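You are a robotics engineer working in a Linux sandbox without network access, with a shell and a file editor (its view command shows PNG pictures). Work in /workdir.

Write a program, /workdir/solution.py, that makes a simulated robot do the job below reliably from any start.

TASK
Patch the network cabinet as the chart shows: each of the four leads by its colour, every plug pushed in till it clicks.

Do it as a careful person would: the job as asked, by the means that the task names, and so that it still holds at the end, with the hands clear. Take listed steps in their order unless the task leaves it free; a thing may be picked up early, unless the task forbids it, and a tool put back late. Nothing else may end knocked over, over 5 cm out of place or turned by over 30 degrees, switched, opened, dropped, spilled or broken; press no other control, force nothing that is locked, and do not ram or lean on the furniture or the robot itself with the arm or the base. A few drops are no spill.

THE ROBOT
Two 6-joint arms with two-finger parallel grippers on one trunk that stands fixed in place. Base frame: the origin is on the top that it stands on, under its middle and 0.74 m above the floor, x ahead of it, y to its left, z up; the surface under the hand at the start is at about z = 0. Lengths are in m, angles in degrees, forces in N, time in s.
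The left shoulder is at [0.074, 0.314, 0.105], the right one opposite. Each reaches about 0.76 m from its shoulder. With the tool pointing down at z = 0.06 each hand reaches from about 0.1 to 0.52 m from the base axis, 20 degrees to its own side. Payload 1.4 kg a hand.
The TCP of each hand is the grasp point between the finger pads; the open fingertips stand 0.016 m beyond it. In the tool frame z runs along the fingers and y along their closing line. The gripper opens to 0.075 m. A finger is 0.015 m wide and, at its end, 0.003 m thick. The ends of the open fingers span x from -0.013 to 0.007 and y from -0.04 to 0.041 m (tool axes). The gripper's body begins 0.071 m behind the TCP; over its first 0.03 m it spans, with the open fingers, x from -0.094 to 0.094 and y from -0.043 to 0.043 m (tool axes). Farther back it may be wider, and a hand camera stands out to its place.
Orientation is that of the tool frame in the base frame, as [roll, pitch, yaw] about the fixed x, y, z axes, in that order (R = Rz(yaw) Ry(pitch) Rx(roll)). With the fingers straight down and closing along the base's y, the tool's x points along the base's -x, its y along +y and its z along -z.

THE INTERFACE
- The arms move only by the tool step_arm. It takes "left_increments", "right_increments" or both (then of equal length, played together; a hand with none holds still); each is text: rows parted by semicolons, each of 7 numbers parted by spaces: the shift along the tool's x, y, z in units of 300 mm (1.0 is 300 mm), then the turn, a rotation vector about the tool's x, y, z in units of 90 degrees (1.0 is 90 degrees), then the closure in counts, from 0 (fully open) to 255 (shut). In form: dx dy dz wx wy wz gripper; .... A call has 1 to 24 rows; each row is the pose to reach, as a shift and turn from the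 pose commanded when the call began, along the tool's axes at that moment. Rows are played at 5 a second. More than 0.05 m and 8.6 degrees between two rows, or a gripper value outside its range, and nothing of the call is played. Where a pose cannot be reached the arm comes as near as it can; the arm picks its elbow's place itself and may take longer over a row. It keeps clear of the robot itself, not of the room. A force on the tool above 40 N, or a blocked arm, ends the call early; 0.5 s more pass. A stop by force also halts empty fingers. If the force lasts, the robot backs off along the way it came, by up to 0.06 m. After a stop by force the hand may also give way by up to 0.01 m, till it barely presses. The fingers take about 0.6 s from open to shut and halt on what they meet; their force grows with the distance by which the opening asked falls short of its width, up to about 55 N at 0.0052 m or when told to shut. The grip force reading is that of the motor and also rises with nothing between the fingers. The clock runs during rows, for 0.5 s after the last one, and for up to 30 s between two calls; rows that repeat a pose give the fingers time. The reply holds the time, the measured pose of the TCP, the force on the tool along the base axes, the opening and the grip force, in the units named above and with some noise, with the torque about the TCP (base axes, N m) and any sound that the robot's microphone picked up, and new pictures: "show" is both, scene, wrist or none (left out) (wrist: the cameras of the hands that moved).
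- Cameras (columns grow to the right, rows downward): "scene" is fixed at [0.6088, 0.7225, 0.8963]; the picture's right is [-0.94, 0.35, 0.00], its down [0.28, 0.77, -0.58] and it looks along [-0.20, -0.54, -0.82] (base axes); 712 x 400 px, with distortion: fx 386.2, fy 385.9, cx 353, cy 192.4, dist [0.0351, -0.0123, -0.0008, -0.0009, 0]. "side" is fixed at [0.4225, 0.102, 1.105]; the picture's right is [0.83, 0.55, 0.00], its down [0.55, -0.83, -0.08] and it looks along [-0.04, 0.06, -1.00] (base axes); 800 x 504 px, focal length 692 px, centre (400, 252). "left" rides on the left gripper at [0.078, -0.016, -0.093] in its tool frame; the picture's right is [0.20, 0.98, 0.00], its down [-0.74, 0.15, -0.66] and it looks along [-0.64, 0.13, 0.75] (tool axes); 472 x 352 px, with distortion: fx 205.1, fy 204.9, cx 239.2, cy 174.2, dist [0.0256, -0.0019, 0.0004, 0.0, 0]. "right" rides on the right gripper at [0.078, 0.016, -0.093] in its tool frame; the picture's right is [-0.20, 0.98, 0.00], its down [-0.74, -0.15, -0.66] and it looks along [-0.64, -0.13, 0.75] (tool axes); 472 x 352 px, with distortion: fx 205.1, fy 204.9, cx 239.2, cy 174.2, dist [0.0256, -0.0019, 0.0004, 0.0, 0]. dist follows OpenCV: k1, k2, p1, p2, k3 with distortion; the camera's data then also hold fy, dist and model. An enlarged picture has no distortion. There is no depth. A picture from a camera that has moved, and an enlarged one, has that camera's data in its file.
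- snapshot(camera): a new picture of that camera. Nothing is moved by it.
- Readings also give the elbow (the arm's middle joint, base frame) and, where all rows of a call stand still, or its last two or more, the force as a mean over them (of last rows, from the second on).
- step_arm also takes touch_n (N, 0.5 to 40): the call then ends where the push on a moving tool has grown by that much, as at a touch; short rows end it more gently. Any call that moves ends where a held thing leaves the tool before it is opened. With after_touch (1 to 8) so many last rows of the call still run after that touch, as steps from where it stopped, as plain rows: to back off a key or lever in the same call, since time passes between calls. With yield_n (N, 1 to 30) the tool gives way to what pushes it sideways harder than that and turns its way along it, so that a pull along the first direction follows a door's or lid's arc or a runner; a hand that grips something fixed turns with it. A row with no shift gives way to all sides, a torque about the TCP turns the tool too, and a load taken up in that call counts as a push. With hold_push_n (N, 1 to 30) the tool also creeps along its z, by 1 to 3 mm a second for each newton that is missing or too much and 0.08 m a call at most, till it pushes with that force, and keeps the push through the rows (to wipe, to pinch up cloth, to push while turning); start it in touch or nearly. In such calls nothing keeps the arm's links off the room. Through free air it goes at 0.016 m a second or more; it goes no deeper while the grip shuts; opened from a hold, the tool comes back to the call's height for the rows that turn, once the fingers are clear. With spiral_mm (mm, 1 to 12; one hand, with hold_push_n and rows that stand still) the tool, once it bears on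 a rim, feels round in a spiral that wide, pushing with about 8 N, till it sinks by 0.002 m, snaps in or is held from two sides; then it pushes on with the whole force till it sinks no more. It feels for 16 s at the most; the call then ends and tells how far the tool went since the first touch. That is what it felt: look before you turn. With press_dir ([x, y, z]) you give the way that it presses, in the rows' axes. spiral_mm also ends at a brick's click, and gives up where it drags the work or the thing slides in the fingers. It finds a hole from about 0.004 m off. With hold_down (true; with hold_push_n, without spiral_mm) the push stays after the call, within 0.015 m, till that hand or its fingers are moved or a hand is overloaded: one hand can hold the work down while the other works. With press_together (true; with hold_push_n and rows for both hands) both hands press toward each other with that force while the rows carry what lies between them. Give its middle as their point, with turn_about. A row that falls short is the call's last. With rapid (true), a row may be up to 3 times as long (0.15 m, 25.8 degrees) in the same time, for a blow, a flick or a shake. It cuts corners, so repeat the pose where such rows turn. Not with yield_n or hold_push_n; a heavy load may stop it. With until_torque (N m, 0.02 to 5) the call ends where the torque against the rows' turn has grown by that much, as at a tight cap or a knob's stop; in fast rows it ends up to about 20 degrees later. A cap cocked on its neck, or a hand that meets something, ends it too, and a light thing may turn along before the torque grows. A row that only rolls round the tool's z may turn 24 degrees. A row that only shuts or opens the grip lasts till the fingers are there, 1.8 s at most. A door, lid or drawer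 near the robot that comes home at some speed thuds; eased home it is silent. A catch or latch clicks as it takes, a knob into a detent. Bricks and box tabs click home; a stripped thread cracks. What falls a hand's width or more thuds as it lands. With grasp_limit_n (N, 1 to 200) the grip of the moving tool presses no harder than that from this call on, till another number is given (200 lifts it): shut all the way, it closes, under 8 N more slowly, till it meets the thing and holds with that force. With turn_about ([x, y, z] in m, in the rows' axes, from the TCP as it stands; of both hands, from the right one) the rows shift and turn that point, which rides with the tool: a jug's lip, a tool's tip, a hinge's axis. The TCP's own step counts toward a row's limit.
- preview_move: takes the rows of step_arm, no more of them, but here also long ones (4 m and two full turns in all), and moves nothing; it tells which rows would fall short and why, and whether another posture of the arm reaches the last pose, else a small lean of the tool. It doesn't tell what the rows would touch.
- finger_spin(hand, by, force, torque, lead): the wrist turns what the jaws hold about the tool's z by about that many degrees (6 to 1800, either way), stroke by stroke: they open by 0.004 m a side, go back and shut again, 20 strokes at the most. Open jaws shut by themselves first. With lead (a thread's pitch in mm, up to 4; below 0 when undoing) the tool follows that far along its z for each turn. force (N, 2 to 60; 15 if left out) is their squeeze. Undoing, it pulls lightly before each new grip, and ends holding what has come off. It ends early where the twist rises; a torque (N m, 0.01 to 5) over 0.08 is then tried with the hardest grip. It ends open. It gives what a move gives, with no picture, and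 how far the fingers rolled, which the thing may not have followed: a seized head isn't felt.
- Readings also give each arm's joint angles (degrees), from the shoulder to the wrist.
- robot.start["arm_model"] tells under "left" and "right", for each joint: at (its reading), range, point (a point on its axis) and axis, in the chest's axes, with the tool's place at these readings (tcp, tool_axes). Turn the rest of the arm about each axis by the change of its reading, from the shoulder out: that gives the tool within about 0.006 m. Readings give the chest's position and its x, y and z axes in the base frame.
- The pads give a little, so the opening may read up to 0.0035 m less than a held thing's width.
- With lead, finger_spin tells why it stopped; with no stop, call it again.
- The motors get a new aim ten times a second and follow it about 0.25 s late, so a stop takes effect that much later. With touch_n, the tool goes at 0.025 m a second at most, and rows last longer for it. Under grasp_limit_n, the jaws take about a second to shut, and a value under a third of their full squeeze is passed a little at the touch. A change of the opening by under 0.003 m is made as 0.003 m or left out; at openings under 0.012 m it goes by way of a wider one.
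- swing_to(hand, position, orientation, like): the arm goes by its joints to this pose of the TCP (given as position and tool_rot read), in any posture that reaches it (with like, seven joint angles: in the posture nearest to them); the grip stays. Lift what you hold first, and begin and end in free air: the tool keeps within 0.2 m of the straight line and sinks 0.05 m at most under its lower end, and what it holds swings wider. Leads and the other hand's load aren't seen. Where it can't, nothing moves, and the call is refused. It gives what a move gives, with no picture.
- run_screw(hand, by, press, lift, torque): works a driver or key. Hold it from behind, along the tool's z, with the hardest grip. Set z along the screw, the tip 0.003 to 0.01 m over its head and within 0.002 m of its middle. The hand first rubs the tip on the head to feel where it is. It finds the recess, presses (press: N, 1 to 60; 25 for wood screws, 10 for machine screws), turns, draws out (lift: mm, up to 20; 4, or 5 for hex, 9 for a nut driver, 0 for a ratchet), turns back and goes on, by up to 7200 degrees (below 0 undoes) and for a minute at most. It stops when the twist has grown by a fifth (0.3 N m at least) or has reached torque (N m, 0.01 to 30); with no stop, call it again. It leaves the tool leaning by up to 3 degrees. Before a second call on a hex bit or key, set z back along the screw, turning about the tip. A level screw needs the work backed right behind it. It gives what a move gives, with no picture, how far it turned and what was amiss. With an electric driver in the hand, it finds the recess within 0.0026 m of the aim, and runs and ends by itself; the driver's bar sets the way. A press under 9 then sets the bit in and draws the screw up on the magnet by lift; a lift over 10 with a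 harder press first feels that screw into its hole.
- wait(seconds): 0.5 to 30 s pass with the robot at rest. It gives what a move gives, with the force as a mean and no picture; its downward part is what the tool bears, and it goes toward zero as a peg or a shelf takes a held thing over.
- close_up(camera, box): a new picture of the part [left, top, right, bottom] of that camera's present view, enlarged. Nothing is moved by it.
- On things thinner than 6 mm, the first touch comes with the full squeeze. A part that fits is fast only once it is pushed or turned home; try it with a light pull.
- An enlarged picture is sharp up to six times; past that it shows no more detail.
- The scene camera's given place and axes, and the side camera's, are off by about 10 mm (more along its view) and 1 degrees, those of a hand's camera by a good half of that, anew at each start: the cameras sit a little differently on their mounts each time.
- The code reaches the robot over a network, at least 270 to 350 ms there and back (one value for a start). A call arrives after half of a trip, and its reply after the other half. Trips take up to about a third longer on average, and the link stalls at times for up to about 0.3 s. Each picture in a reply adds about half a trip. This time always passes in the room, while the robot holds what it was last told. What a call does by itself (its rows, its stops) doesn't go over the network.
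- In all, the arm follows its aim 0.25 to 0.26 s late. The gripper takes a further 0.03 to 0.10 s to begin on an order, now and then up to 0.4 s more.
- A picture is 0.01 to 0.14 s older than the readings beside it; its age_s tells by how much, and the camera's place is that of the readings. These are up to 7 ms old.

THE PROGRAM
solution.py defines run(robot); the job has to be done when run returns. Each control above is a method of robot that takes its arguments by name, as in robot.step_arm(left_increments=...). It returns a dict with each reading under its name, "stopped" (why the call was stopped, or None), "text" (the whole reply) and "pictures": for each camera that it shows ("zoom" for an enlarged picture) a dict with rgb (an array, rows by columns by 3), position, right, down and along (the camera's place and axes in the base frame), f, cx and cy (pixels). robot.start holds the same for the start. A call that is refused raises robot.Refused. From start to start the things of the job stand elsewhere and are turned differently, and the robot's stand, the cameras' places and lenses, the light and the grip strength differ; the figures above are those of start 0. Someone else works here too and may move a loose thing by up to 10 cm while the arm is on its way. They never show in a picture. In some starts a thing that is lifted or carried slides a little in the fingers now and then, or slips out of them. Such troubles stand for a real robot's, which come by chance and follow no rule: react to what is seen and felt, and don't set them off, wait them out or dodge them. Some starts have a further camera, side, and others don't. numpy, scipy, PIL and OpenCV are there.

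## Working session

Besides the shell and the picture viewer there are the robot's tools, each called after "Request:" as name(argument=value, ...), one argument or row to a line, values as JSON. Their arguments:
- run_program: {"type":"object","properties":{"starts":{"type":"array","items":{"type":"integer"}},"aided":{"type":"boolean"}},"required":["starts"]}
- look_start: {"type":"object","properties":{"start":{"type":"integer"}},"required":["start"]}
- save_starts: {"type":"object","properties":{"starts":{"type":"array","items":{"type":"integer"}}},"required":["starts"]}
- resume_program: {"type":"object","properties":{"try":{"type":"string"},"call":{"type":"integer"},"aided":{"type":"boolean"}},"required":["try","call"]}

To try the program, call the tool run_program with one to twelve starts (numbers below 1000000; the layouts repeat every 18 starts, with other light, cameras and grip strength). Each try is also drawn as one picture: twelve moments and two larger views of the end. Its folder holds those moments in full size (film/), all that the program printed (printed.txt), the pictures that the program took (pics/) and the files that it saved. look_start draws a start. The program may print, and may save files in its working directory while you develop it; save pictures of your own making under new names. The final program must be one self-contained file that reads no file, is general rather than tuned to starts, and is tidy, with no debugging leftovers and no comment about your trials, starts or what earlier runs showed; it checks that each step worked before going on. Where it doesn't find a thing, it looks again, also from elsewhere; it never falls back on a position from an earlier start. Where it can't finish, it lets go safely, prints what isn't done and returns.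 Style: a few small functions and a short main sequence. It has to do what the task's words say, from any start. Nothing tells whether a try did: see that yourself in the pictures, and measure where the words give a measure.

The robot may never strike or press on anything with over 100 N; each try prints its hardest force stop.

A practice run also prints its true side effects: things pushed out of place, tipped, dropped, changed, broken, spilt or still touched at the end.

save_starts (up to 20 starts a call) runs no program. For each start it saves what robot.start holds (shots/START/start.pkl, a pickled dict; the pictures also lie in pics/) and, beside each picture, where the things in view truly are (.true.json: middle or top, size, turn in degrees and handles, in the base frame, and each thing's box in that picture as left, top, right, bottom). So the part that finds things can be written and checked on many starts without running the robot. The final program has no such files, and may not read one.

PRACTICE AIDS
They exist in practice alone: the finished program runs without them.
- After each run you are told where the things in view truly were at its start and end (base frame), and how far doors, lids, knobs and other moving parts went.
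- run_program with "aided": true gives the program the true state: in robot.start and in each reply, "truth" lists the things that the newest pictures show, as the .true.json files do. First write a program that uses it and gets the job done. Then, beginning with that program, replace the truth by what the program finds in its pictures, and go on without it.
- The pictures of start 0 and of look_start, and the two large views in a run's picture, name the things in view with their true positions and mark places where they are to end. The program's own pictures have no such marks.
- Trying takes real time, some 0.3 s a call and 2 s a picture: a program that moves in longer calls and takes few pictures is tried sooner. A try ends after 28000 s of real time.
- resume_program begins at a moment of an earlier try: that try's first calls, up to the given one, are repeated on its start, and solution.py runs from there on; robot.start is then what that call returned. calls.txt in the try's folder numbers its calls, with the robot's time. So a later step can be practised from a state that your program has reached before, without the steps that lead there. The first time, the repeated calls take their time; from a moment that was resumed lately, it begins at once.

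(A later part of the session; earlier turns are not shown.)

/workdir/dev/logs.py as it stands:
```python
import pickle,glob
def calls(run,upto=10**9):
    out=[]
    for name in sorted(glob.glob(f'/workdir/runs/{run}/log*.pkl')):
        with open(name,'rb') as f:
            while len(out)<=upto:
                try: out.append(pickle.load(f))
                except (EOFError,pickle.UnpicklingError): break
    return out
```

View /workdir/runs/065_start147/film.png

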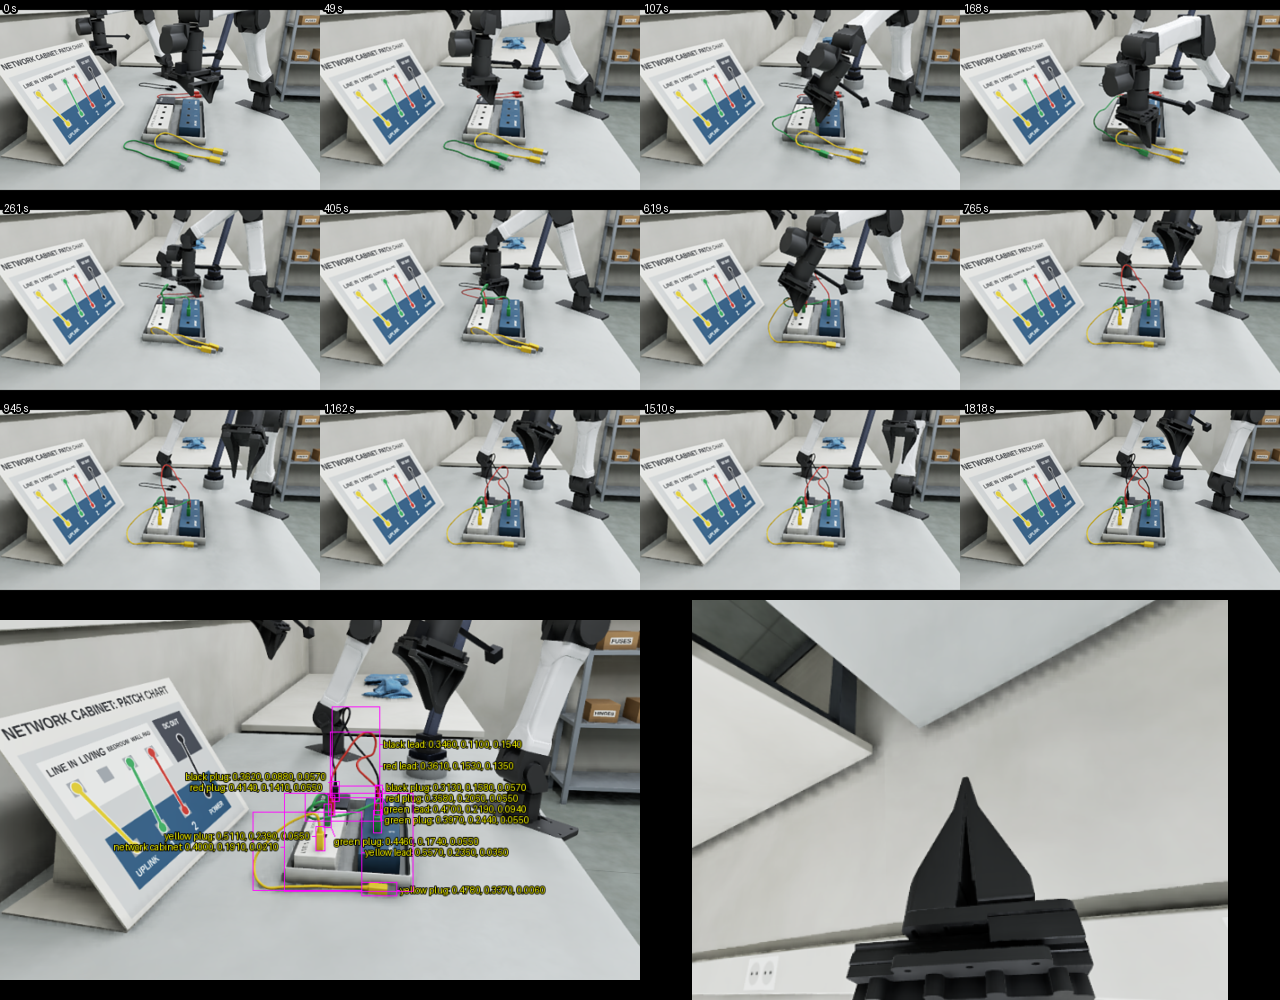

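```bash
cd /workdir; ls runs/065_start147 runs/065_start147/film; ls runs/065_start147/pics | wc -l; ls runs/065_start147/pics | tail -20; tail -30 runs/065_start147/calls.txt | cut -c1-200; cat src/h_search.py
```

```text
runs/065_start147:
calls.txt
film
film.png
pics
printed.txt
solution.py

runs/065_start147/film:
00_0s.png
01_49s.png
02_107s.png
03_168s.png
04_261s.png
05_405s.png
06_619s.png
07_765s.png
08_945s.png
09_1162s.png
10_1510s.png
11_1818s.png
746
947_zoom.json
947_zoom.png
951_left.json
951_left.png
952_zoom.json
952_zoom.png
953_zoom.json
953_zoom.png
955_zoom.json
955_zoom.png
961_left.json
961_left.png
962_zoom.json
962_zoom.png
964_zoom.json
964_zoom.png
979_zoom.json
979_zoom.png
992_zoom.json
992_zoom.png
1638 1785.9 s step_arm
1639 1786.2 s snapshot
1640 1786.8 s preview_move
1641 1787.2 s preview_move
1642 1790.0 s step_arm
1643 1790.3 s snapshot
1644 1790.9 s close_up
1645 1791.6 s close_up
1646 1792.3 s preview_move
1647 1792.6 s preview_move
1648 1796.0 s step_arm
1649 1796.4 s snapshot
1650 1797.0 s preview_move
1651 1797.3 s preview_move
1652 1801.4 s step_arm
1653 1801.7 s snapshot
1654 1804.9 s step_arm
1655 1806.0 s swing_to
1656 1807.2 s step_arm
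1657 1808.9 s step_arm
1658 1809.3 s preview_move
1659 1809.7 s preview_move
1660 1812.9 s step_arm
1661 1813.3 s snapshot
1662 1814.0 s close_up
1663 1815.5 s preview_move
1664 1815.8 s preview_move
1665 1816.9 s step_arm
1666 1817.2 s snapshot
1667 1818.0 s close_up


# ------------------------------------------------------------------ finding a plug

def resting_place(cell, view, pixel):
    """Where a plug lies that is seen at this pixel: on one of the boxes, or else on the table."""
    high, low = view.at_height(pixel, FACE + 6), view.at_height(pixel, 6)
    return high if any(inside(cell.cabinet.local(high), box) for box in (SWITCH, PANEL, SUPPLY)) else low


def table_sight(cell, view, colour, darkest=.41):
    """The colour map of a view, and the mask of where a free plug would be hidden or could not be told from known things."""
    _, shade, hidden = sight(view, colour, darkest)
    hidden |= view.covered([(cell.chart @ BOARD)(block(-225, 225, 0, 315, 0, 1)), *(block(*limits) for limits in STAND),
                            *(cell.cabinet(socket_place(name) + block(-8, 8, -7, 7, 0, 38)) for name in cell.plugged)])
    if colour == 'black':
        top, whole = (view.covered([cell.cabinet(block(*SUPPLY, low, FACE))]) for low in (FACE, 0))
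        hidden |= grown(whole & ~top, view.f / 150)
    return shade, hidden


def plug_spots(cell, view, colour):
    """Places where the picture has a patch of the colour that is as thick as a plug or two, the likeliest first."""
    shade, hidden = table_sight(cell, view, colour)
    shade = shade * ~hidden
    depth = cv2.distanceTransform((cv2.resize(shade, None, fx=3, fy=3) > .5).astype(np.uint8), cv2.DIST_L2, 5) / 3
    rated = []
    for row, column in np.argwhere((depth > 1) & (depth == cv2.dilate(depth, np.ones((9, 9))))):
        point = resting_place(cell, view, (np.array([column, row]) - 1) / 3)
        thickness = 2 * depth[row, column] * view.pose.local(point)[2] / view.f
        if 8 < thickness < 32 and np.linalg.norm(point - SHOULDER[view.hand.side]) < 700:
            around = view.sample(shade, point + 26 * AROUND[None] @ view.pose.R.T).mean()
            local = cell.cabinet.local(point)
            doubt = max(14 - thickness, 0) / 10 + around + inside(local, TRAY) + max(np.linalg.norm(local) - 350, 0) / 200
            rated += [(doubt, point)] if around < .45 else []
    return [point for _, point in sorted(rated, key=lambda each: each[0])]


def outline_matches(view, votes, parts, spot):
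    """Poses near a spot at which a level plug's outline parts the pixels that vote for its colour from those against."""
    scale = view.f / view.pose.local(spot)[2]
    steps = np.mgrid[-64:65, -64:65][::-1].transpose(1, 2, 0)
    pixels = (view.project(spot) + scale * steps).astype(np.float32)
    votes = cv2.remap(cv2.GaussianBlur(votes, (0, 0), scale / 2), pixels[..., 0], pixels[..., 1], cv2.INTER_LINEAR)
    yaws, scores = range(0, 360, 10), []
    for yaw in yaws:
        plug = upright(*spot[:2], yaw, spot[2])
        body, sleeve, nose, cable = (outside(view.project(plug(part)), pixels[32:-32, 32:-32].reshape(-1, 2)) / scale for part in (*parts, CABLE))
        solid = (np.minimum(body, sleeve) < 0) & ((nose > 0) | (plug.local(view.pose.p)[0] < 14))
        weights = np.where(solid, 1, -1 * ((np.minimum(body, sleeve) < 3) & (cable > 0) | (nose < 0)))
        scores.append(cv2.matchTemplate(votes, weights.reshape(65, 65).astype(np.float32), cv2.TM_CCORR) / abs(weights).sum())
    best = np.max(scores, axis=0)
    for row, column in np.argwhere((best > .42) & (best == cv2.dilate(best, np.ones((17, 17))))):
        if 0 < row < 64 and 0 < column < 64:
            yield best[row, column], pixels[32 + row, 32 + column], yaws[np.argmax(scores, axis=0)[row, column]]


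def shine(view, plug):
    """How much a bright streak stands out along a plug's nose, up to .5."""
    light = view.sample(balanced(view).max(axis=2), grid(plug @ Pose((19, 0, 1)), 3, 6, .5))
    return min(np.median(light[6:-6].max(axis=0) - np.maximum(light[:10].min(axis=0), light[-10:].min(axis=0))), .5)


def lying_plugs(cell, view, colour, spot, darkest=.41):
    """The plugs of a colour that a close view shows around a spot."""
    shade, hidden = table_sight(cell, view, colour, darkest)
    scale, plugs = view.f / view.pose.local(spot)[2], []
    matches = outline_matches(view, ((2 * shade - 1) * ~hidden).astype(np.float32), plug_parts(colour), spot)
    for score, pixel, yaw in sorted(matches, key=lambda match: -match[0])[:4]:
        place = resting_place(cell, view, pixel)
        plug = upright(*place[:2], yaw, place[2])
        for blur, near in ((1.5, 4), (.5, 2)):
            own = view.covered([plug(part) for part in (*plug_parts(colour), CABLE)])
            neighbours = grown((shade > .5) & ~grown(own, near * scale), (near + .5) * scale)
            plug, wrong, area = min((fit_plug([(view, shade, hidden | neighbours)], plug_parts(colour, rolled), plug, (8, 8, 3, 12, 8, 15), (blur,),
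                                              lambda plug: [min(plug.p[2] - 5, 0)]) for rolled in (False, True)[:1 + (colour != 'black')]),
                                    key=lambda fit: (fit[1] + 1) / (fit[2] + 1))
        if (area > 300 and wrong < .045 * area and (colour != 'black' or score + .4 * shine(view, plug) > .68)
                and all(np.linalg.norm(plug.p - each.p) > 11 for each in plugs)):
            plugs.append(plug)
    return plugs


def plugs_in_sight(cell, colour, near=None):
    """The free plugs of a colour that the camera sees from here, one by one; with `near`, the nearest first."""
    hand, searched, found = cell.hand, [], []
    cell.view = view = hand.look()
    spots = plug_spots(cell, view, colour)
    for spot in spots if near is None else sorted([near + 10 * X, *spots], key=lambda spot: np.linalg.norm(spot - near)):
        if len(searched) < 5 and all(np.linalg.norm(spot - each) > 20 for each in searched):
            searched.append(spot)
            close = hand.look(spot, np.clip(np.linalg.norm(spot - view.pose.p) / 70, 2.4, 6))
            plugs = lying_plugs(cell, close, colour, spot)
            if not plugs and colour == 'black':  # its top may gleam
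                plugs = [plug for plug in lying_plugs(cell, close, colour, spot, .58) if not inside(cell.cabinet.local(plug.p), TRAY, 8)]
            for plug in sorted(plugs, key=lambda plug: np.linalg.norm(plug.p - (spot if near is None else near))):
                if all(np.linalg.norm(plug.p - each) > 11 for each in found):
                    found.append(plug.p)
                    yield plug


def litter(cell, own=None):
    """A function that tells what part of some points lay under leads at the last look.

    The plug `own` is left out and its lead counts half.
    """
    view = cell.view
    shades = [colour_map(view, colour) * ~view.gripper() for colour in COLOURS]
    if own:
        region = grown(view.covered([own(part) for part in (*plug_parts('red'), np.vstack([ring(-14, 4), ring(-38, 4)]))]), 2)
        shade = max(shades, key=lambda each: each[region].sum())
        shade *= ~region / 2
    mask = np.max(shades, axis=0)
    return lambda points: view.sample(mask, points).mean()


def lead_cloud(cell, colour, views):
    """Points in space that have the lead's colour in nearly all of the views that show them."""
    votes, cloud = [], []
    for view in views:
        shade, hidden = table_sight(cell, view, colour)
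        hidden |= view.covered([cell.cabinet(block(*SUPPLY, 0, FACE))]) & (colour == 'black')
        votes.append(np.where(grown((shade > .5) & ~hidden, 1), 1, -1.5 * ~hidden).astype(np.float32))
    for height in range(3, 130, 3):
        points = grid(cell.cabinet @ Pose((0, -90, height)), 480, 300, 3)
        cloud.append(points[sum(view.sample(each, points) for view, each in zip(views, votes)) > 2.5])
    return np.vstack(cloud)


def cable_pieces(cloud):
    """Level frames along the cable in a cloud of points, from its thickest and lowest part on: that is a free plug."""
    tree, taken = KDTree(cloud), []
    end = cloud[np.argmax(tree.query_ball_point(cloud, 12, return_length=True) - cloud[:, 2])]
    for point in cloud[np.argsort(np.linalg.norm(cloud - end, axis=1) + 2 * cloud[:, 2])]:
        if np.linalg.norm(point - end) < 130 and all(np.linalg.norm((point - each) * (1, 1, .5)) > 15 for each in taken):
            taken.append(point)
            around = cloud[tree.query_ball_point(point, 13)]
            if len(around) > 10:
                middle = around.mean(axis=0)
                along = np.linalg.svd((around - middle)[:, :2], full_matrices=False)[2][0]
                yield upright(*middle[:2], heading(along), max(middle[2] - 3, FACE + 7 if middle[2] > FACE - 2 else 5))


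def viewpoints(cell, near):
    """Poses from which to look around a point. Each shows as much as it can of what the earlier ones have not shown well."""
    hand, camera, options = cell.hand, cell.hand.views[-1], []
    table = grid(Pose(near * (1, 1, 0)), 450, 450, 25)
    wanted = 1 / (1 + (np.linalg.norm(table - near, axis=-1) / 140) ** 4)
    free = (~grown(camera.gripper(), 15)).astype(np.float32)
    for swivel, out, turn in product(range(-100, 101, 20), (210, 300, 400), (0, -85, 85)):
        facing = cell.homeward(cell.cabinet.p) + swivel
        pose = cell.raised(Pose(upright(*SHOULDER[hand.side][:2], facing)(-out * X), tool_axes(facing + turn, 0)), CRUISE + 10)
        if pose and cell.allows(pose, 15):
            points = camera.tool(pose.local(table))
            sharp = np.minimum(380 / np.linalg.norm(points - camera.pose.p, axis=-1), 1) ** 3
            options.append((pose, camera.sample(free, points) * camera.shows(points, 20) * sharp * (.8 if turn else 1)))
    while options:
        pose, shown = options.pop(np.argmax([(shown * wanted).sum() for _, shown in options]))
        if cell.route([pose]):
            wanted *= 1 - .8 * shown
            yield pose
```

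```bash
cd /workdir && cat src/f_room.py; grep -n "^TRAY\|^SWITCH\|^PANEL\|^SUPPLY\|^FACE" src/*.py; cat dev/hook.py dev/notes.py; ls dev
```

```text
# ------------------------------------------------------------------ moving about

BALLS = np.array([(-25, 0, -10, 10), (-55, 0, -30, 13), (-83, -30, -52, 15), (-83, 30, -52, 15), (-45, -25, -75, 25),
                  (-45, 25, -75, 25), (0, -25, -80, 20), (0, 25, -80, 20), (-35, 0, -120, 45), (50, 0, -100, 18),
                  (88, -12, -100, 18), (88, 12, -100, 18), (-44, 0, -166, 42)], float)  # the hand: centre and radius
STAND = ((-45, 45, -45, 45, 0, 60), (-30, 30, -30, 30, 0, 900), (20, 100, 260, 340, 0, 135), (20, 100, -340, -260, 0, 135))
CRUISE = 225  # the empty hand travels above the arches of the leads
LOW = 50  # a plug is carried as low as it can be from here up, so that the lead does not drag the other plug along
DETOURS = ((0, 0, 1), (0, 70, 1), (70, 0, 1), (70, 70, 1), (150, 150, 1), (0, 0, 0), (70, 70, 0), (150, 150, 0), (70, 150, 1),
           (150, 70, 1), (230, 230, 1), (230, 230, 0))  # how far the arm is drawn in at either end, and whether it goes straight up


def finger_edges(gap):
    """Points along the outer faces of the two fingers, in the tool's frame."""
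    z = np.arange(14., -45, -3)
    rear, out = np.interp(z, (-50, -32, 16), (-90, -51, -5)), gap / 2 + np.interp(z, (-59, -12, 16), (27, 7.5, 3))
    return np.vstack([np.column_stack([6 + part * (rear - 6), sign * out, z]) for part in (0, .33, .67, 1) for sign in (1, -1)])


class Cell:
    """The working arm and what is known of the things around it."""

    def __init__(self, hand, cabinet):
        self.hand, self.cabinet, self.chart, self.view = hand, cabinet, None, None
        self.plugged, self.last_seen = {}, {}
        self.failed, self.shifted = [], 0  # grasps that have failed, and how many of them before the lead was last shifted

    @property
    def front(self):
        """The heading from the cabinet's back to its front."""
        return heading(-self.cabinet.R[:, 1])

    def homeward(self, point):
        """The heading from a point to the shoulder."""
        return heading(SHOULDER[self.hand.side] - point)

    def socket(self, name):
        return self.cabinet(socket_place(name))

    def sockets_with(self, colour):
        return [self.socket(name) for name, each in self.plugged.items() if each == colour]

    def failures_near(self, point, first=0):
        return [pose for pose in self.failed[first:] if np.linalg.norm(pose.p - point) < 45]

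    def boxes(self):
        """The things on the table to keep clear of, each as a frame and the limits of a box in it."""
        boxes = [(Pose(), limits) for limits in STAND]
        walls = (-150, 150, -95, -92), (-150, 150, 92, 95), (-150, -147, -95, 95), (147, 150, -95, 95)
        boxes += [(self.cabinet, (*wall, 0, 25)) for wall in walls] + [(self.cabinet, (*box, 0, FACE)) for box in (SWITCH, PANEL, SUPPLY)]
        boxes += [(self.cabinet @ Pose(socket_place(name)), (-7, 7, -6, 6, 0, 50)) for name in self.plugged]
        return boxes + ([(self.chart @ BOARD, (-225, 225, 0, 315, -150, 8))] if self.chart else [])

    def room(self, points):
        """How far these points are from the nearest thing on the table."""
        gaps = []
        for frame, limits in self.boxes():
            local = frame.local(points)
            gaps.append(np.linalg.norm(np.maximum(np.maximum(limits[::2] - local, local - limits[1::2]), 0), axis=-1))
        return np.min(gaps, axis=0)

    def way_out(self, point):
        """The direction on the table that leads straight away from a thing close to this point, or None."""
        point = point * (1, 1, 0)
        way = AROUND[self.room(point + 40 * AROUND).argmax()]
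        rooms = self.room(point + np.outer((0, 20, 40), way))
        return way if rooms[0] < 18 and np.diff(rooms).min() > 16 else None

    def clearance(self, path):
        """The least room around the hand, but for its fingertips, and the wrist along a list of joint angles."""
        frames = [forward(self.hand.side, q + self.hand.offsets) for q in path]
        points = self.hand.base([[*tool(BALLS[:, :3]), wrist((-74, 0, 0))] for tool, wrist in frames])
        return (np.minimum(self.room(points), points[..., 2]) - np.r_[BALLS[:, 3], 40]).min()

    def allows(self, pose, room=2):
        return self.hand.margin(pose) > 1.5 and self.clearance([self.hand.joints(pose)]) > room

    def raised(self, pose, height, inward=0, sector=180):
        """The pose lifted to a height, drawn in and swung into a sector ahead, leaning outward as far as the arm needs."""
        shoulder, swivel = Pose(SHOULDER[self.hand.side]), self.hand.joints(pose)[0]
        pose = shoulder @ upright(0, 0, np.clip(swivel, -sector, sector) - swivel) @ shoulder.inverse() @ pose
        out = level(pose.p - shoulder.p)
        place = pose.p + max(height - pose.p[2], 0) * Z - inward * out
        for lean in (0, 5, -5, 10, -10, 15, 20, 25, 30, 40, 50):
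            lifted = Pose(place, rotation(lean * np.cross(out, Z)) @ pose.R)
            if self.hand.margin(lifted) > 1:
                return lifted
        return None

    def routes(self, goal, lowest):
        """Lists of joint angles up, across and down to the goal; in the later ones the arm is drawn in, or has less room."""
        hand, start, narrow = self.hand, self.hand.target, []
        enough = min(20, self.clearance([hand.q, hand.joints(goal)]) - 1)
        for first, last, steep in DETOURS:
            for height in range(lowest, max(lowest, 140) + 16, 15):
                sector = 180 if steep else 70
                stops = (start, steep * height), (start, height, first, sector), (goal, height, last, sector), (goal, steep * height)
                stops = start, *(self.raised(*stop) for stop in stops), goal
                stops = [hand.joints(stop) for stop in stops if stop]
                legs = [by_joints(hand.side, a, b, 25) if abs(a - b).max() > .05 else [] for a, b in zip(stops, stops[1:])]
                if self.room([hand.tool_at(q)(hand.load) for q in sum(legs[1:-1], stops[1:2])]).min() > 12:
                    path = sum(legs, []) or stops[-1:]
                    room = self.clearance(path)
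                    if room > enough:
                        yield path
                        break
                    narrow += [(room, path)] * bool(room > min(0, enough - 1))
        yield from (path for _, path in sorted(narrow, key=lambda each: -each[0])[:2])

    def route(self, poses, lowest=CRUISE):
        """A way to the first of these poses from which the arm can go on through the others, or None."""
        then = [self.hand.joints(pose) for pose in poses[1:]]
        for way in islice(self.routes(poses[0], lowest), 8):
            reach = self.hand.reach_along(way + then)
            if reach >= len(way):
                return way if reach == len(way + then) else None
        return None

    def travel(self, goal, lowest=CRUISE):
        hand = self.hand
        if hand.adrift:
            hand.steady()
        way = self.route([goal], lowest) or lowest > LOW and (self.route([goal], (lowest + LOW) // 2) or self.route([goal], LOW))
        if not way:
            raise Trouble('the way is blocked')
        if not hand.follow(way) or hand.pose.apart(goal)[0] > 25:
            hand.adrift = True
            raise Trouble('the arm was stopped on its way')
        hand.sag = np.clip(hand.aim.p[2] - hand.reading.p[2], 0, 12) * Z
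src/c_cabinet.py:3:FACE = 42  # height of the boxes' tops
src/c_cabinet.py:4:TRAY, SWITCH, PANEL, SUPPLY = (-150, 150, -95, 95), (-120, 120, -78, -14), (-137, 53, 18, 82), (66, 138, 18, 82)
# ---- development hooks
import pickle, time, traceback
np.set_printoptions(suppress=True, precision=1, linewidth=250)
class Spy:
    def __init__(s, robot):
        s.r = robot; s.start = robot.start; s.Refused = robot.Refused; s.n = 0; s.k = 0; s.last = robot.start; s.f = open('log.pkl', 'wb')
        pickle.dump(('start', {}, robot.start), s.f)
    def __getattr__(s, name):
        def call(**kw):
            o = getattr(s.r, name)(**kw); s.n += 1; s.last = o
            if s.f.tell() > 30e6: s.f.close(); s.k += 1; s.f = open('log%02d.pkl' % s.k, 'wb')
            pickle.dump((name, kw, o), s.f); s.f.flush()
            return o
        return call
# ---- logs the truth beside the program's beliefs (aided runs); never feeds it back
NOTES = open('notes.txt', 'w'); W = {}
def note(*a):
    NOTES.write(' '.join([str(W['spy'].n)] + [str(x) for x in a]) + '\n'); NOTES.flush()
def fixed_shot(at=None, zoom=1, cam=None):
    r = W['spy']; pics = r.start['pictures']; cam = cam or ('side' if 'side' in pics else 'scene'); c = pics[cam]
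    if at is None: return r.snapshot(camera=cam)
    size = np.array(c['rgb'].shape[1::-1]); l = camera_pose(c).local(at); m = np.array([c['cx'], c['cy']]) + c['f'] * l[:2] / l[2]
    k = np.clip(m - size / zoom / 2, 0, size - size / zoom)
    return r.close_up(camera=cam, box=[float(v) for v in (*k, *k + size / zoom)])
def true_near(point, colour):
    """the true plug nearest to a point, in the cabinet's frame"""
    cell = W['cell']; ts = [t for t in W.get('truth') or [] if t['name'] == colour + ' plug']
    if not ts: return None
    t = min(ts, key=lambda t: np.linalg.norm(W['T'].local(np.array(t['centre']) * 1e3) - cell.cabinet.local(point)))
    return W['T'].local(np.array(t['centre']) * 1e3).round().astype(int), t['tilt'], int(wrap(t['yaw'] - 90 - heading(-W['T'].R[:, 1])))
def watch(name, after, owner=None):
    space = owner.__dict__ if owner else globals(); f = space[name]
    def g(*a, **k):
        out = f(*a, **k); after(out, *a, **k); return out
    g.__name__ = name; setattr(owner, name, g) if owner else space.__setitem__(name, g)
def _survey(out, robot):
    W['cell'] = out[0]; W['cab'] = out[0].cabinet; t = [t for t in robot.start.get('truth') or [] if t['name'] == 'network cabinet']
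    W['T'] = upright(t[0]['centre'][0] * 1e3, t[0]['centre'][1] * 1e3, t[0]['yaw']) if t else None
    h = out[0].hand; c = out[0]; pickle.dump((h.offsets, h.mount.p, h.mount.R, c.cabinet.p, c.cabinet.R, h.base.p, h.base.R), open('cal.pkl', 'wb'))
    pickle.dump((h.side, c.chart.p, c.chart.R, out[1]), open('cell.pkl', 'wb'))
    note('survey', h.side, 'PLAN WRONG' * (out[1] != {'yellow': ('LINE IN', 'UPLINK'), 'green': ('BEDROOM', '1'), 'red': ('WALL PAD', '2'), 'black': ('DC OUT', 'POWER')}))
watch('survey', _survey)
def _look(out, hand, *a, **k): W['truth'] = W['spy'].last.get('truth')
watch('look', _look, Hand)
def said(p): c = W['cell']; return '%s az %d' % (c.cabinet.local(p.p).round().astype(int), wrap(heading(p.R[:, 0]) - c.front))
watch('approach', lambda o, cell, colour, *a: note(' grasp', said(o[0]), 'cost %d' % o[1].cost, *([o[1].turn, o[1].lean, o[1].aside, o[1].along, o[1].gap] if o[1].cost else []), '| true', true_near(o[0].p, colour)))
watch('lay_down', lambda o, cell, colour, *a: note(' laid', cell.cabinet.local(cell.last_seen[colour]).round()))
def _measure(o, held, *a):
    h = held.hand; W['held'] = held; t = true_near(h.pose(held.pose.p), held.colour)
    lean = np.degrees(np.arcsin(-unit(h.pose.R[:, 0] * (1, 1, 0)) @ h.pose.R[:, 2]))
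    note('  held', held.pose.p, '%.0f' % held.angle, 'R' * held.rolled, *(('| %.0f%+d' % (lean, t[1]), 'err', (W['cell'].cabinet.local(h.pose(held.pose(1.5 * X))) - t[0]).round()) if t else ()))
watch('measure', _measure, Held)
def _feel(o, cell, held, name, ahead):
    W['mouth'] = o; W['F'] = np.column_stack([ahead, np.cross(Z, ahead), Z]); note('  mouth', (o - cell.socket(name)) @ W['F'], 'lean %.0f' % np.degrees(np.arcsin(-ahead @ cell.hand.pose.R[:, 2])))
watch('feel_for_socket', _feel)
watch('pose_at_socket', lambda o, *a: (W.pop('mouth', 0), o[1] and note('  tilt', o[1])))
watch('turning_path', lambda o, c, h, *a: W.update(opt=a))
watch('plan_turning', lambda *a: note('  pivot', *W['opt']))
watch('shift_lead', lambda *a: note('  SHIFTED'))
watch('dab', lambda o, held, p: 'mouth' in W and note('  dab', (o - W['mouth']) @ W['F']))
watch('press_home', lambda o, hand, *a, **k: note('  press', ((hand.pose(W['held'].tip) - W['mouth']) @ W['F']).round(), 'SNAP' * hand.clicked))
_connect = connect
def connect(cell, colour, name):
    note(colour, name); W['n'] = W.get('n', 0) + 1
    _connect(cell, colour, name)
watch('inspect', lambda o, cell: note('inspect', len(cell.plugged), *(['MOVED', W['cab'].local(cell.cabinet.p)] if cell.cabinet is not W['cab'] else [])))
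_print = print
def print(*a): note('!!', *a); _print(*a)
_run = run
def run(robot):
    W['spy'] = Spy(robot)
    try: _run(W['spy'])
    except Exception: note('CRASH', ''.join(traceback.format_exc().splitlines(True)[-7:])[-700:])
aid.py
e1.py
e2.py
e3.py
e4.py
e5.py
e6.py
e7.py
ex.py
hook.py
kin.py
last.sh
logs.py
mk.sh
notes.py
off.py
res.sh
restore.py
s1.py
s2.py
s3.py
s4.py
s5.py
truth.py
vis0.py
watch.py
x0.py
x1.py
x10.py
x2.py
x3.py
x4.py
x5.py
x6.py
x7.py
x8.py
x9.py
```

```bash
cd /workdir && awk '$2>640 && $2<800 && ($4=="snapshot"||$4=="close_up")' runs/065_start147/calls.txt | awk '{printf "%s:%s ", $1, substr($4,1,1)}'; cat tmp/pv.py; python3 - <<'E'
import re,glob
from PIL import Image, ImageDraw
L=[l.split() for l in open('/workdir/runs/065_start147/calls.txt')]
ids=[l[0] for l in L if len(l)>3 and l[3] in('snapshot','close_up') and 665<float(l[1])<745]
ims=[]
for i in ids:
    f=glob.glob('/workdir/runs/065_start147/pics/%03d_*.png'%int(i))
    if f: 
        im=Image.open(f[0]).convert('RGB').resize((300,224)); ImageDraw.Draw(im).text((3,3),i,fill=(255,0,255)); ims.append(im)
ims=ims[:25]
M=Image.new('RGB',(1500,224*((len(ims)+4)//5)))
for k,im in enumerate(ims): M.paste(im,(300*(k%5),224*(k//5)))
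M.save('/workdir/tmp/m.png')
E
```

```text
574:s 578:s 582:s 583:c 584:c 588:s 592:s 596:s 600:s 604:s 605:c 606:c 610:s 614:s 622:s 623:c 627:s 631:s 635:s 636:c 640:s 644:s 648:s 652:s 656:s 657:c 658:c 662:s 666:s 674:s 675:c 679:s 683:s 687:s 688:c 692:s 696:s 700:s 704:s 708:s 709:c 710:c 714:s """pv.py run cols width call... : the pictures of these calls (nearest earlier call with a picture; f: fixed camera; +: next later)"""
import sys;sys.path[:0]=['/workdir/dev','/workdir/tmp']
from logs import calls;from mont import mont;import cv2,numpy as np
ims=[];run=sys.argv[1]
for a in sys.argv[4:]:
    if a.startswith('0') and '_' in a: run=a;continue
    fixed='f' in a;i=int(a.rstrip('f+'));L=calls(run,i+60)
    while not(isinstance(L[i][2],dict) and L[i][2].get('pictures') and (L[i][1].get('camera') in('side','scene'))==fixed): i+=1 if '+' in a else -1
    im=np.ascontiguousarray(list(L[i][2]['pictures'].values())[0]['rgb'][...,::-1]);cv2.putText(im,str(i),(3,18),0,.7,(255,0,255),2);ims.append(im)
mont(ims,'/workdir/tmp/m.png',int(sys.argv[2]),int(sys.argv[3]))
```

View /workdir/tmp/m.png

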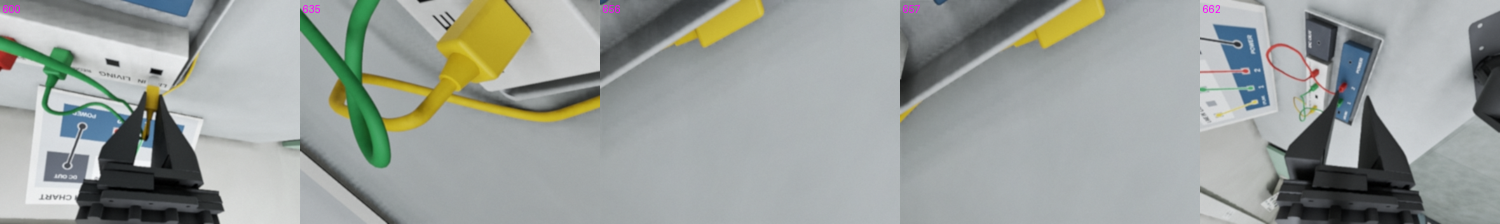

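```bash
cd /workdir && cat > tmp/pf.py <<'E'
"""pf.py run first last cols width : a try's own pictures by file number"""
import sys,glob,os
from PIL import Image, ImageDraw
run,a,b,cols,w=sys.argv[1],*map(int,sys.argv[2:6]);h=w*352//472
fs=sorted((int(os.path.basename(f).split('_')[0]),f) for f in glob.glob('/workdir/runs/%s/pics/*.png'%run))
ims=[]
for i,f in fs:
    if a<=i<=b:
        im=Image.open(f).convert('RGB').resize((w,h)); ImageDraw.Draw(im).text((3,3),str(i),fill=(255,0,255)); ims.append(im)
ims=ims[:30]
M=Image.new('RGB',(w*cols,h*((len(ims)+cols-1)//cols)))
for k,im in enumerate(ims): M.paste(im,(w*(k%cols),h*(k//cols)))
M.save('/workdir/tmp/m.png')
E
python3 tmp/pf.py 065_start147 630 720 5 330
```

```text
(no output)
```

View /workdir/tmp/m.png

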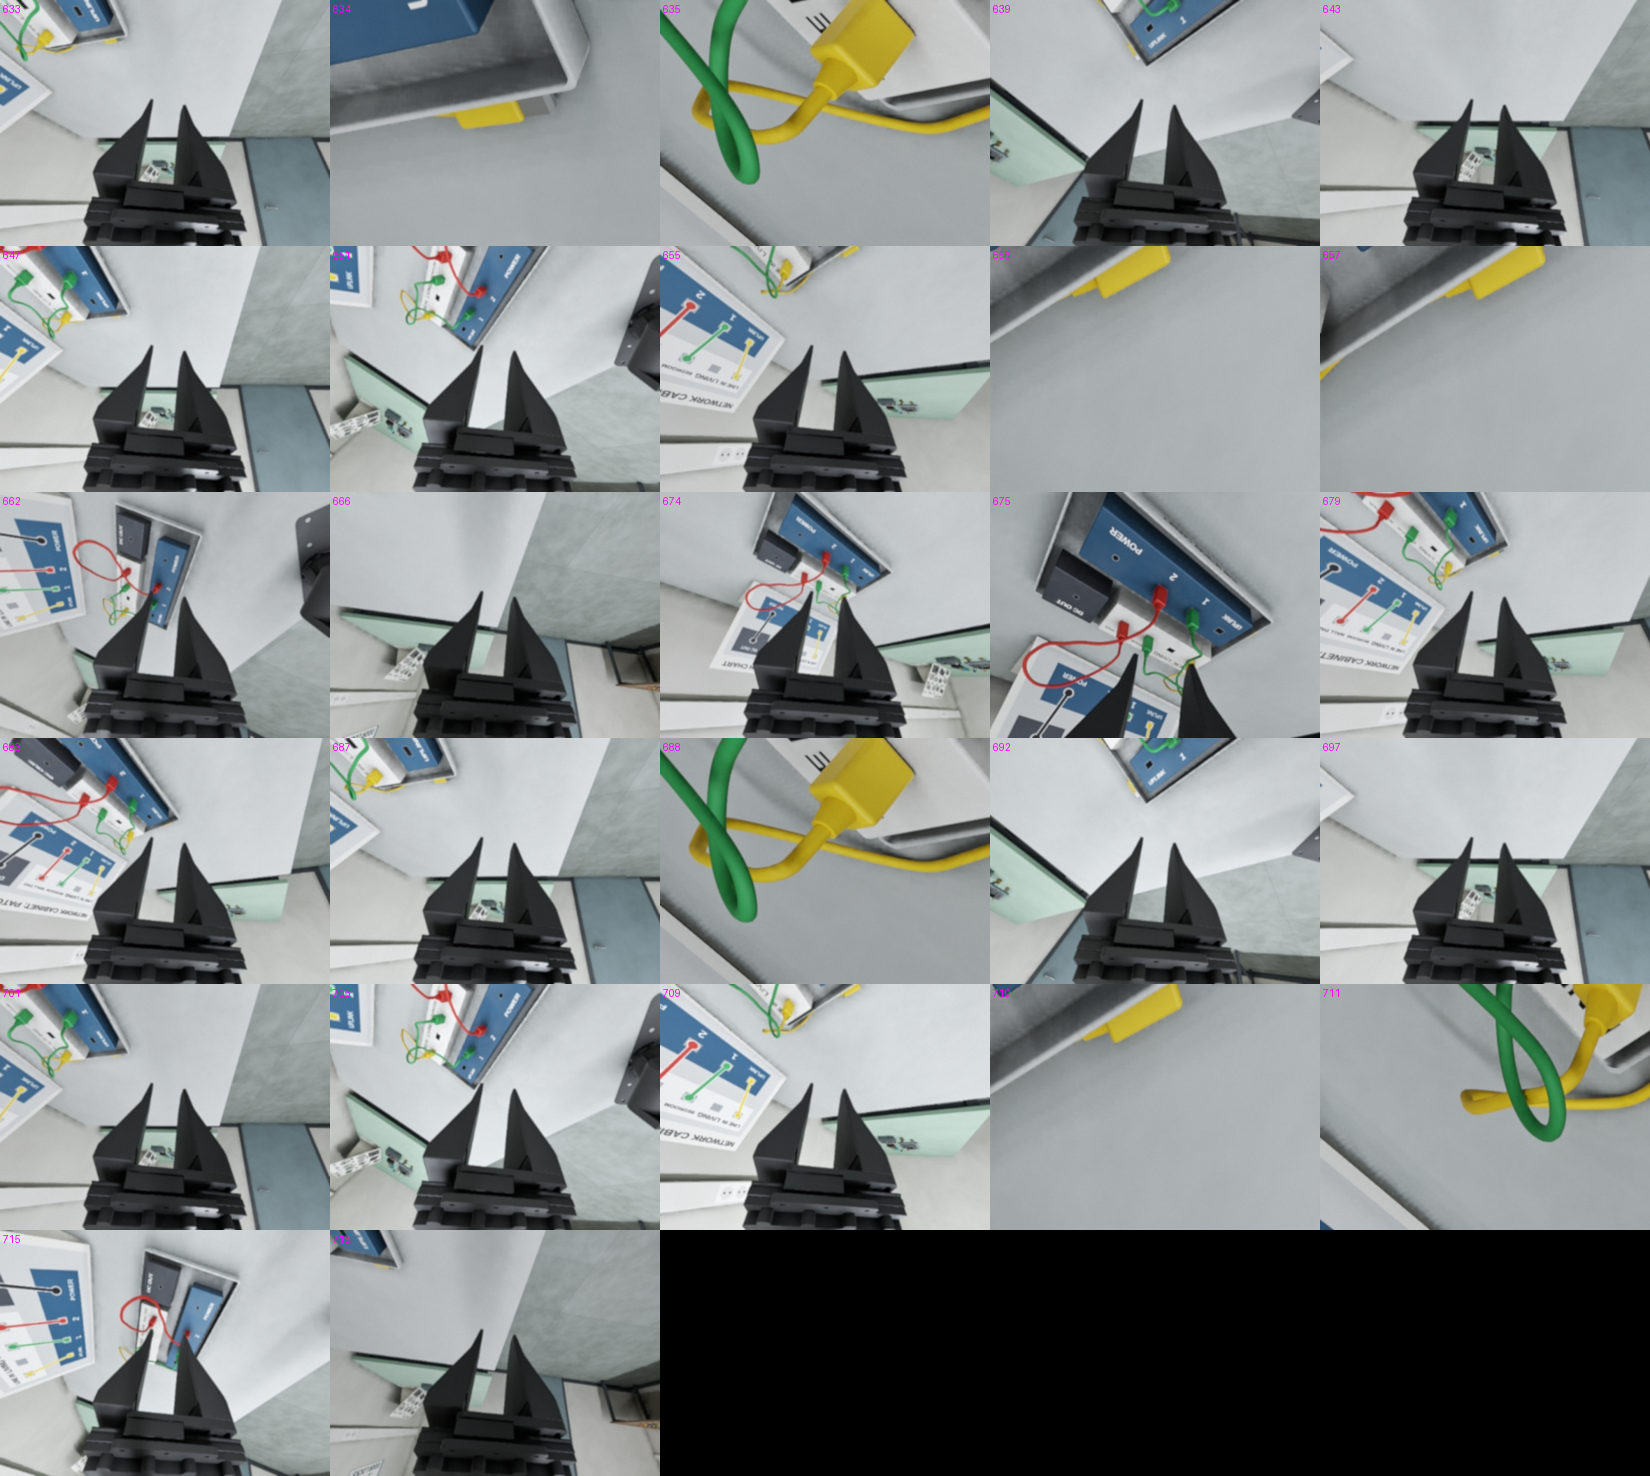

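```bash
cd /workdir && cat dev/restore.py dev/res.sh dev/x0.py dev/x1.py dev/x10.py; cat src/a_geometry.py | sed -n 1,140p; sed -n 560,580p runs/065_start147/calls.txt
```

```text
def restore(robot, run, upto, plugged=None):
    """the cell as it was at a call of an earlier run"""
    import types
    if hasattr(robot, 'r'): open('parent', 'w').write(run)
    G = {}; exec(open('/workdir/dev/logs.py').read(), G); L = G['calls'](run, upto)
    side, cp2, cR2, plan = pickle.load(open(f'/workdir/runs/{run}/cell.pkl', 'rb'))
    h = Hand(types.SimpleNamespace(start=L[0][2]), side); h.robot = robot
    for n, k, o in L[1:]:
        if side + '_position' in o: h.read(o)
        if n == 'swing_to' and k['hand'] == side: a = k['orientation']; h.aim = Pose(np.array(k['position']) * 1e3, rotation(a[2] * Z) @ rotation(a[1] * Y) @ rotation(a[0] * X))
        if side + '_increments' in k and n == 'step_arm':
            r = np.array(k[side + '_increments'].split(';')[-1].split(), float); h.closure = int(r[6]); h.aim = h.aim @ Pose(r[:3] * 300, rotation(r[3:6] * 90))
            if o['stopped'] or 'out of reach' in o['text']: h.aim = h.reading
            elif 'hold_push_n' in k: h.aim = h.reading + -max(h.force[2], 0) / 1.2 * Z
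    h.adrift = True
    h.offsets, mp, mR, cp, cR, bp, bR = pickle.load(open(f'/workdir/runs/{run}/cal.pkl', 'rb')); h.mount = Pose(mp, mR); h.base = Pose(bp, bR)
    cell = Cell(h, Pose(cp, cR)); cell.chart = Pose(cp2, cR2); cell.plugged = dict(plugged or {})
    robot.start = L[0][2]; _survey((cell, plan), robot)
    return cell, plan
#!/bin/bash
# res.sh run call "{'BEDROOM':'green'}" [extra python]
cd /workdir; cat > dev/x0.py <<EOT
def survey(robot): return restore(robot, '$1', $2, $3)
$4
EOT
dev/mk.sh dev/hook.py dev/watch.py dev/restore.py dev/x0.py
def survey(robot): return restore(robot, '050_start50', 475, {'BEDROOM':'green','1':'green','WALL PAD':'red','2':'red','LINE IN':'yellow'})
W['cap']=3; ORDER=('green','red','yellow')
W['cap']=22
def bring(held, points):
    for p in points: held.hand.line(held.hand.target + (p - held.hand.pose(held.tip)))
def on_face(view, pixel):
    ray = view.ray(pixel); return view.pose.p + ray * (FACE - view.pose.p[2]) / ray[2]
def trial(cell, held, name, turn=0, drags=(0, 1.5, -1.5, 2.7, -2.7), pecks=((0, 0), (2, 0), (-2, 0), (3.5, 0), (-3.5, 0))):
    h = cell.hand; socket = cell.socket(name); F = upright(0, 0, cell.front + turn).R; ahead, side = F[:, 0], F[:, 1]
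    tip = lambda: h.pose(held.tip)
    cell.travel(held.tip_at(socket - 11 * ahead + 16 * Z, cell.front + turn), LOW)
    bring(held, [socket - 11 * ahead + 6 * Z]); h.line(h.target + -14 * Z, 4)
    view = view_of_sockets(cell); px = find_socket(view, cell.cabinet, name, 4); h.look(tip(), 3.2)
    off = socket - on_face(view, view.project(view.tool(held.tip))); goal = tip() + off
    note('touch', (tip() - socket) @ F, 'cmd', (h.target(held.tip) - socket) @ F, 'goal', (goal - socket) @ F, None if px is None else (on_face(view, px) - socket) @ F)
    def up(): h.line(h.target + (tip() - h.target(held.tip))); h.line(h.target + (goal[2] + 12 - tip()[2]) * Z, 6)
    for s in drags:
        up(); p = goal - 7 * ahead + s * side
        bring(held, [p + k * Z for k in (9, 5, 2)]); h.line(h.target + -8 * Z, 4); a = (tip() - goal) @ F
        h.line(h.target + 10 * ahead, 2); b = (tip() - goal) @ F
        h.line(h.target + 12 * ahead, 2); note('drag', s, a, b, (tip() - goal) @ F)
    for f, s in pecks:
        up(); p = goal + f * ahead + s * side
        bring(held, [p + k * Z for k in (9, 5, 2)]); a = (tip() - goal) @ F
        h.line(h.target + -11 * Z, 4); note('peck', (f, s), a, (tip() - goal) @ F)
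    up()
def _run(robot):
    cell, plan = survey(robot)
    held = fetch(cell, 'green', 'BEDROOM')
    turn_nose_down(cell, held)
    trial(cell, held, 'BEDROOM', 0, (), [(0, 0)] + [(f, 0) for f in (2, -2, 3.5, -3.5, 5, -5)] + [(0, s) for s in (1, -1, 2, -2, 3, -3)])
"""Patches the network cabinet as its chart shows.

The arm that faces the cabinet does the work and sees with its hand camera. It reads the chart and
calibrates itself on the sockets. Then it takes each plug from the table, turns it nose down between
its eased fingers against the back of the switch, feels for the socket and pushes until it clicks.

Lengths are in mm and angles in degrees. The cabinet's frame has u along the rows of sockets, v
from the switch toward the panel and z up from the table.
"""
import re
from contextlib import suppress
from itertools import islice, product

import cv2
import numpy as np
from scipy.optimize import least_squares
from scipy.spatial import KDTree

X, Y, Z = np.eye(3)
AROUND = np.array([(np.cos(angle), np.sin(angle), 0) for angle in np.radians(range(0, 360, 30))])


class Trouble(Exception):
    """A step has not worked."""


# ------------------------------------------------------------------ geometry

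def rotation(vector):
    return cv2.Rodrigues(np.radians(np.asarray(vector, float)))[0]


def turn_of(matrix):
    return np.degrees(cv2.Rodrigues(matrix)[0].ravel())


def unit(vector):
    return vector / np.linalg.norm(vector)


def level(vector):
    return unit(vector * (1, 1, 0))


def heading(vector):
    return np.degrees(np.arctan2(vector[1], vector[0]))


def wrap(angle):
    return (angle + 180) % 360 - 180


class Pose:
    """A frame: its origin p and its axes, the columns of R."""

    def __init__(self, p=(0, 0, 0), R=np.eye(3)):
        self.p, self.R = np.asarray(p, float), R

    def __call__(self, points):
        return np.asarray(points, float) @ self.R.T + self.p

    def __matmul__(self, other):
        return Pose(self(other.p), self.R @ other.R)

    def __add__(self, shift):
        return Pose(self.p + shift, self.R)

    def local(self, points):
        return (np.asarray(points, float) - self.p) @ self.R

    def inverse(self):
        return Pose(-self.p @ self.R, self.R.T)

    def toward(self, other, part):
        return Pose(self.p + part * (other.p - self.p), self.R @ rotation(part * turn_of(self.R.T @ other.R)))

    def apart(self, other):
        return np.linalg.norm(other.p - self.p), np.linalg.norm(turn_of(self.R.T @ other.R))


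def upright(x, y, yaw, z=0):
    return Pose((x, y, z), rotation(yaw * Z))


def tool_axes(facing, lean):
    """The fingers point down, the camera is on the side `facing`, and the hand leans to that side."""
    return rotation(facing * Z) @ rotation(lean * Y) @ np.diag([1., -1., -1.])


# ------------------------------------------------------------------ the arm's links

SHOULDER = {'left': np.array([60., 300., 105.]), 'right': np.array([60., -300., 105.])}
LOWEST = np.array([-145., -88., 2., -88., 2., -118.])
HIGHEST = np.array([145., 118., 175., 88., 178., 118.])
BENT = np.array([0, 0, 30, 0, 0, 0])  # the elbow stays this far from its limit, so that there is reach to spare
FLANGE = np.array([[0., 0., 1.], [0., 1., 0.], [-1., 0., 0.]])


def forward(side, q):
    """The tool's pose at these joint angles, and the frame of the wrist's second joint."""
    R = rotation(q[0] * Z)
    p = SHOULDER[side] + 20 * R[:, 0]
    for angle, link in ((q[1], (0, 0, 264)), (q[2] - 90, (245, 0, 60)), (q[3], (74, 0, 0))):
        R = R @ rotation(angle * Y)
        p = p + R @ link
    wrist = Pose(p, R)
    R = R @ rotation((90 - q[4]) * Z) @ rotation(q[5] * X)
    return Pose(p + R @ (166.3, 0, -44), R @ FLANGE), wrist


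def joints_for(side, pose):
    """The joint angles that put the tool at this pose; the arm reaches toward a pose that is too far, but never goes straight."""
    wrist = pose((-44, 0, -166.3)) - SHOULDER[side]
    swivel = heading(wrist)
    along = rotation(-swivel * Z) @ pose.R[:, 2]
    pitch = (np.arctan2(-along[2], along[0]) + np.pi / 2) % (2 * np.pi) - np.pi / 2
    yaw = np.degrees(np.arcsin(np.clip(along[1], -1, 1)))
    out = np.hypot(wrist[0], wrist[1]) - 20 - 74 * np.cos(pitch)
    up = wrist[2] + 74 * np.sin(pitch)
    upper, fore = 264, np.hypot(245, 60)
    cosine = np.clip((out ** 2 + up ** 2 - upper ** 2 - fore ** 2) / (2 * upper * fore), -1, .975)
    bend = np.arccos(cosine)
    shoulder = np.degrees(np.arctan2(out, up) - np.arctan2(fore * np.sin(bend), upper + fore * cosine))
    elbow, pitch = np.degrees(bend + np.arctan2(60, 245)), np.degrees(pitch)
    roll = (rotation(swivel * Z) @ rotation(pitch * Y) @ rotation(yaw * Z)).T @ pose.R @ FLANGE.T
    return np.array([swivel, shoulder, elbow, pitch - shoulder - elbow + 90, 90 - yaw, heading(roll[1:, 1])])


# ------------------------------------------------------------------ pictures

def camera_pose(picture):
    axes = np.column_stack([picture['right'], picture['down'], picture['along']])
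    left, _, right = np.linalg.svd(axes)
    return Pose(1000 * np.asarray(picture['position']), left @ right)


class View:
    """A hand camera's picture without distortion, with the joint readings and the camera's best-known pose."""

    def __init__(self, hand, picture):
560 638.7 s preview_move
561 639.8 s step_arm
562 640.8 s step_arm
563 641.8 s step_arm
564 642.2 s preview_move
565 643.2 s step_arm
566 644.2 s step_arm
567 645.3 s step_arm
568 646.5 s step_arm
569 648.8 s step_arm
570 650.4 s step_arm
571 650.9 s preview_move
572 651.3 s preview_move
573 654.7 s step_arm
574 655.0 s snapshot
575 655.7 s preview_move
576 656.0 s preview_move
577 657.6 s step_arm
578 658.0 s snapshot
579 658.6 s preview_move
580 658.9 s preview_move
```

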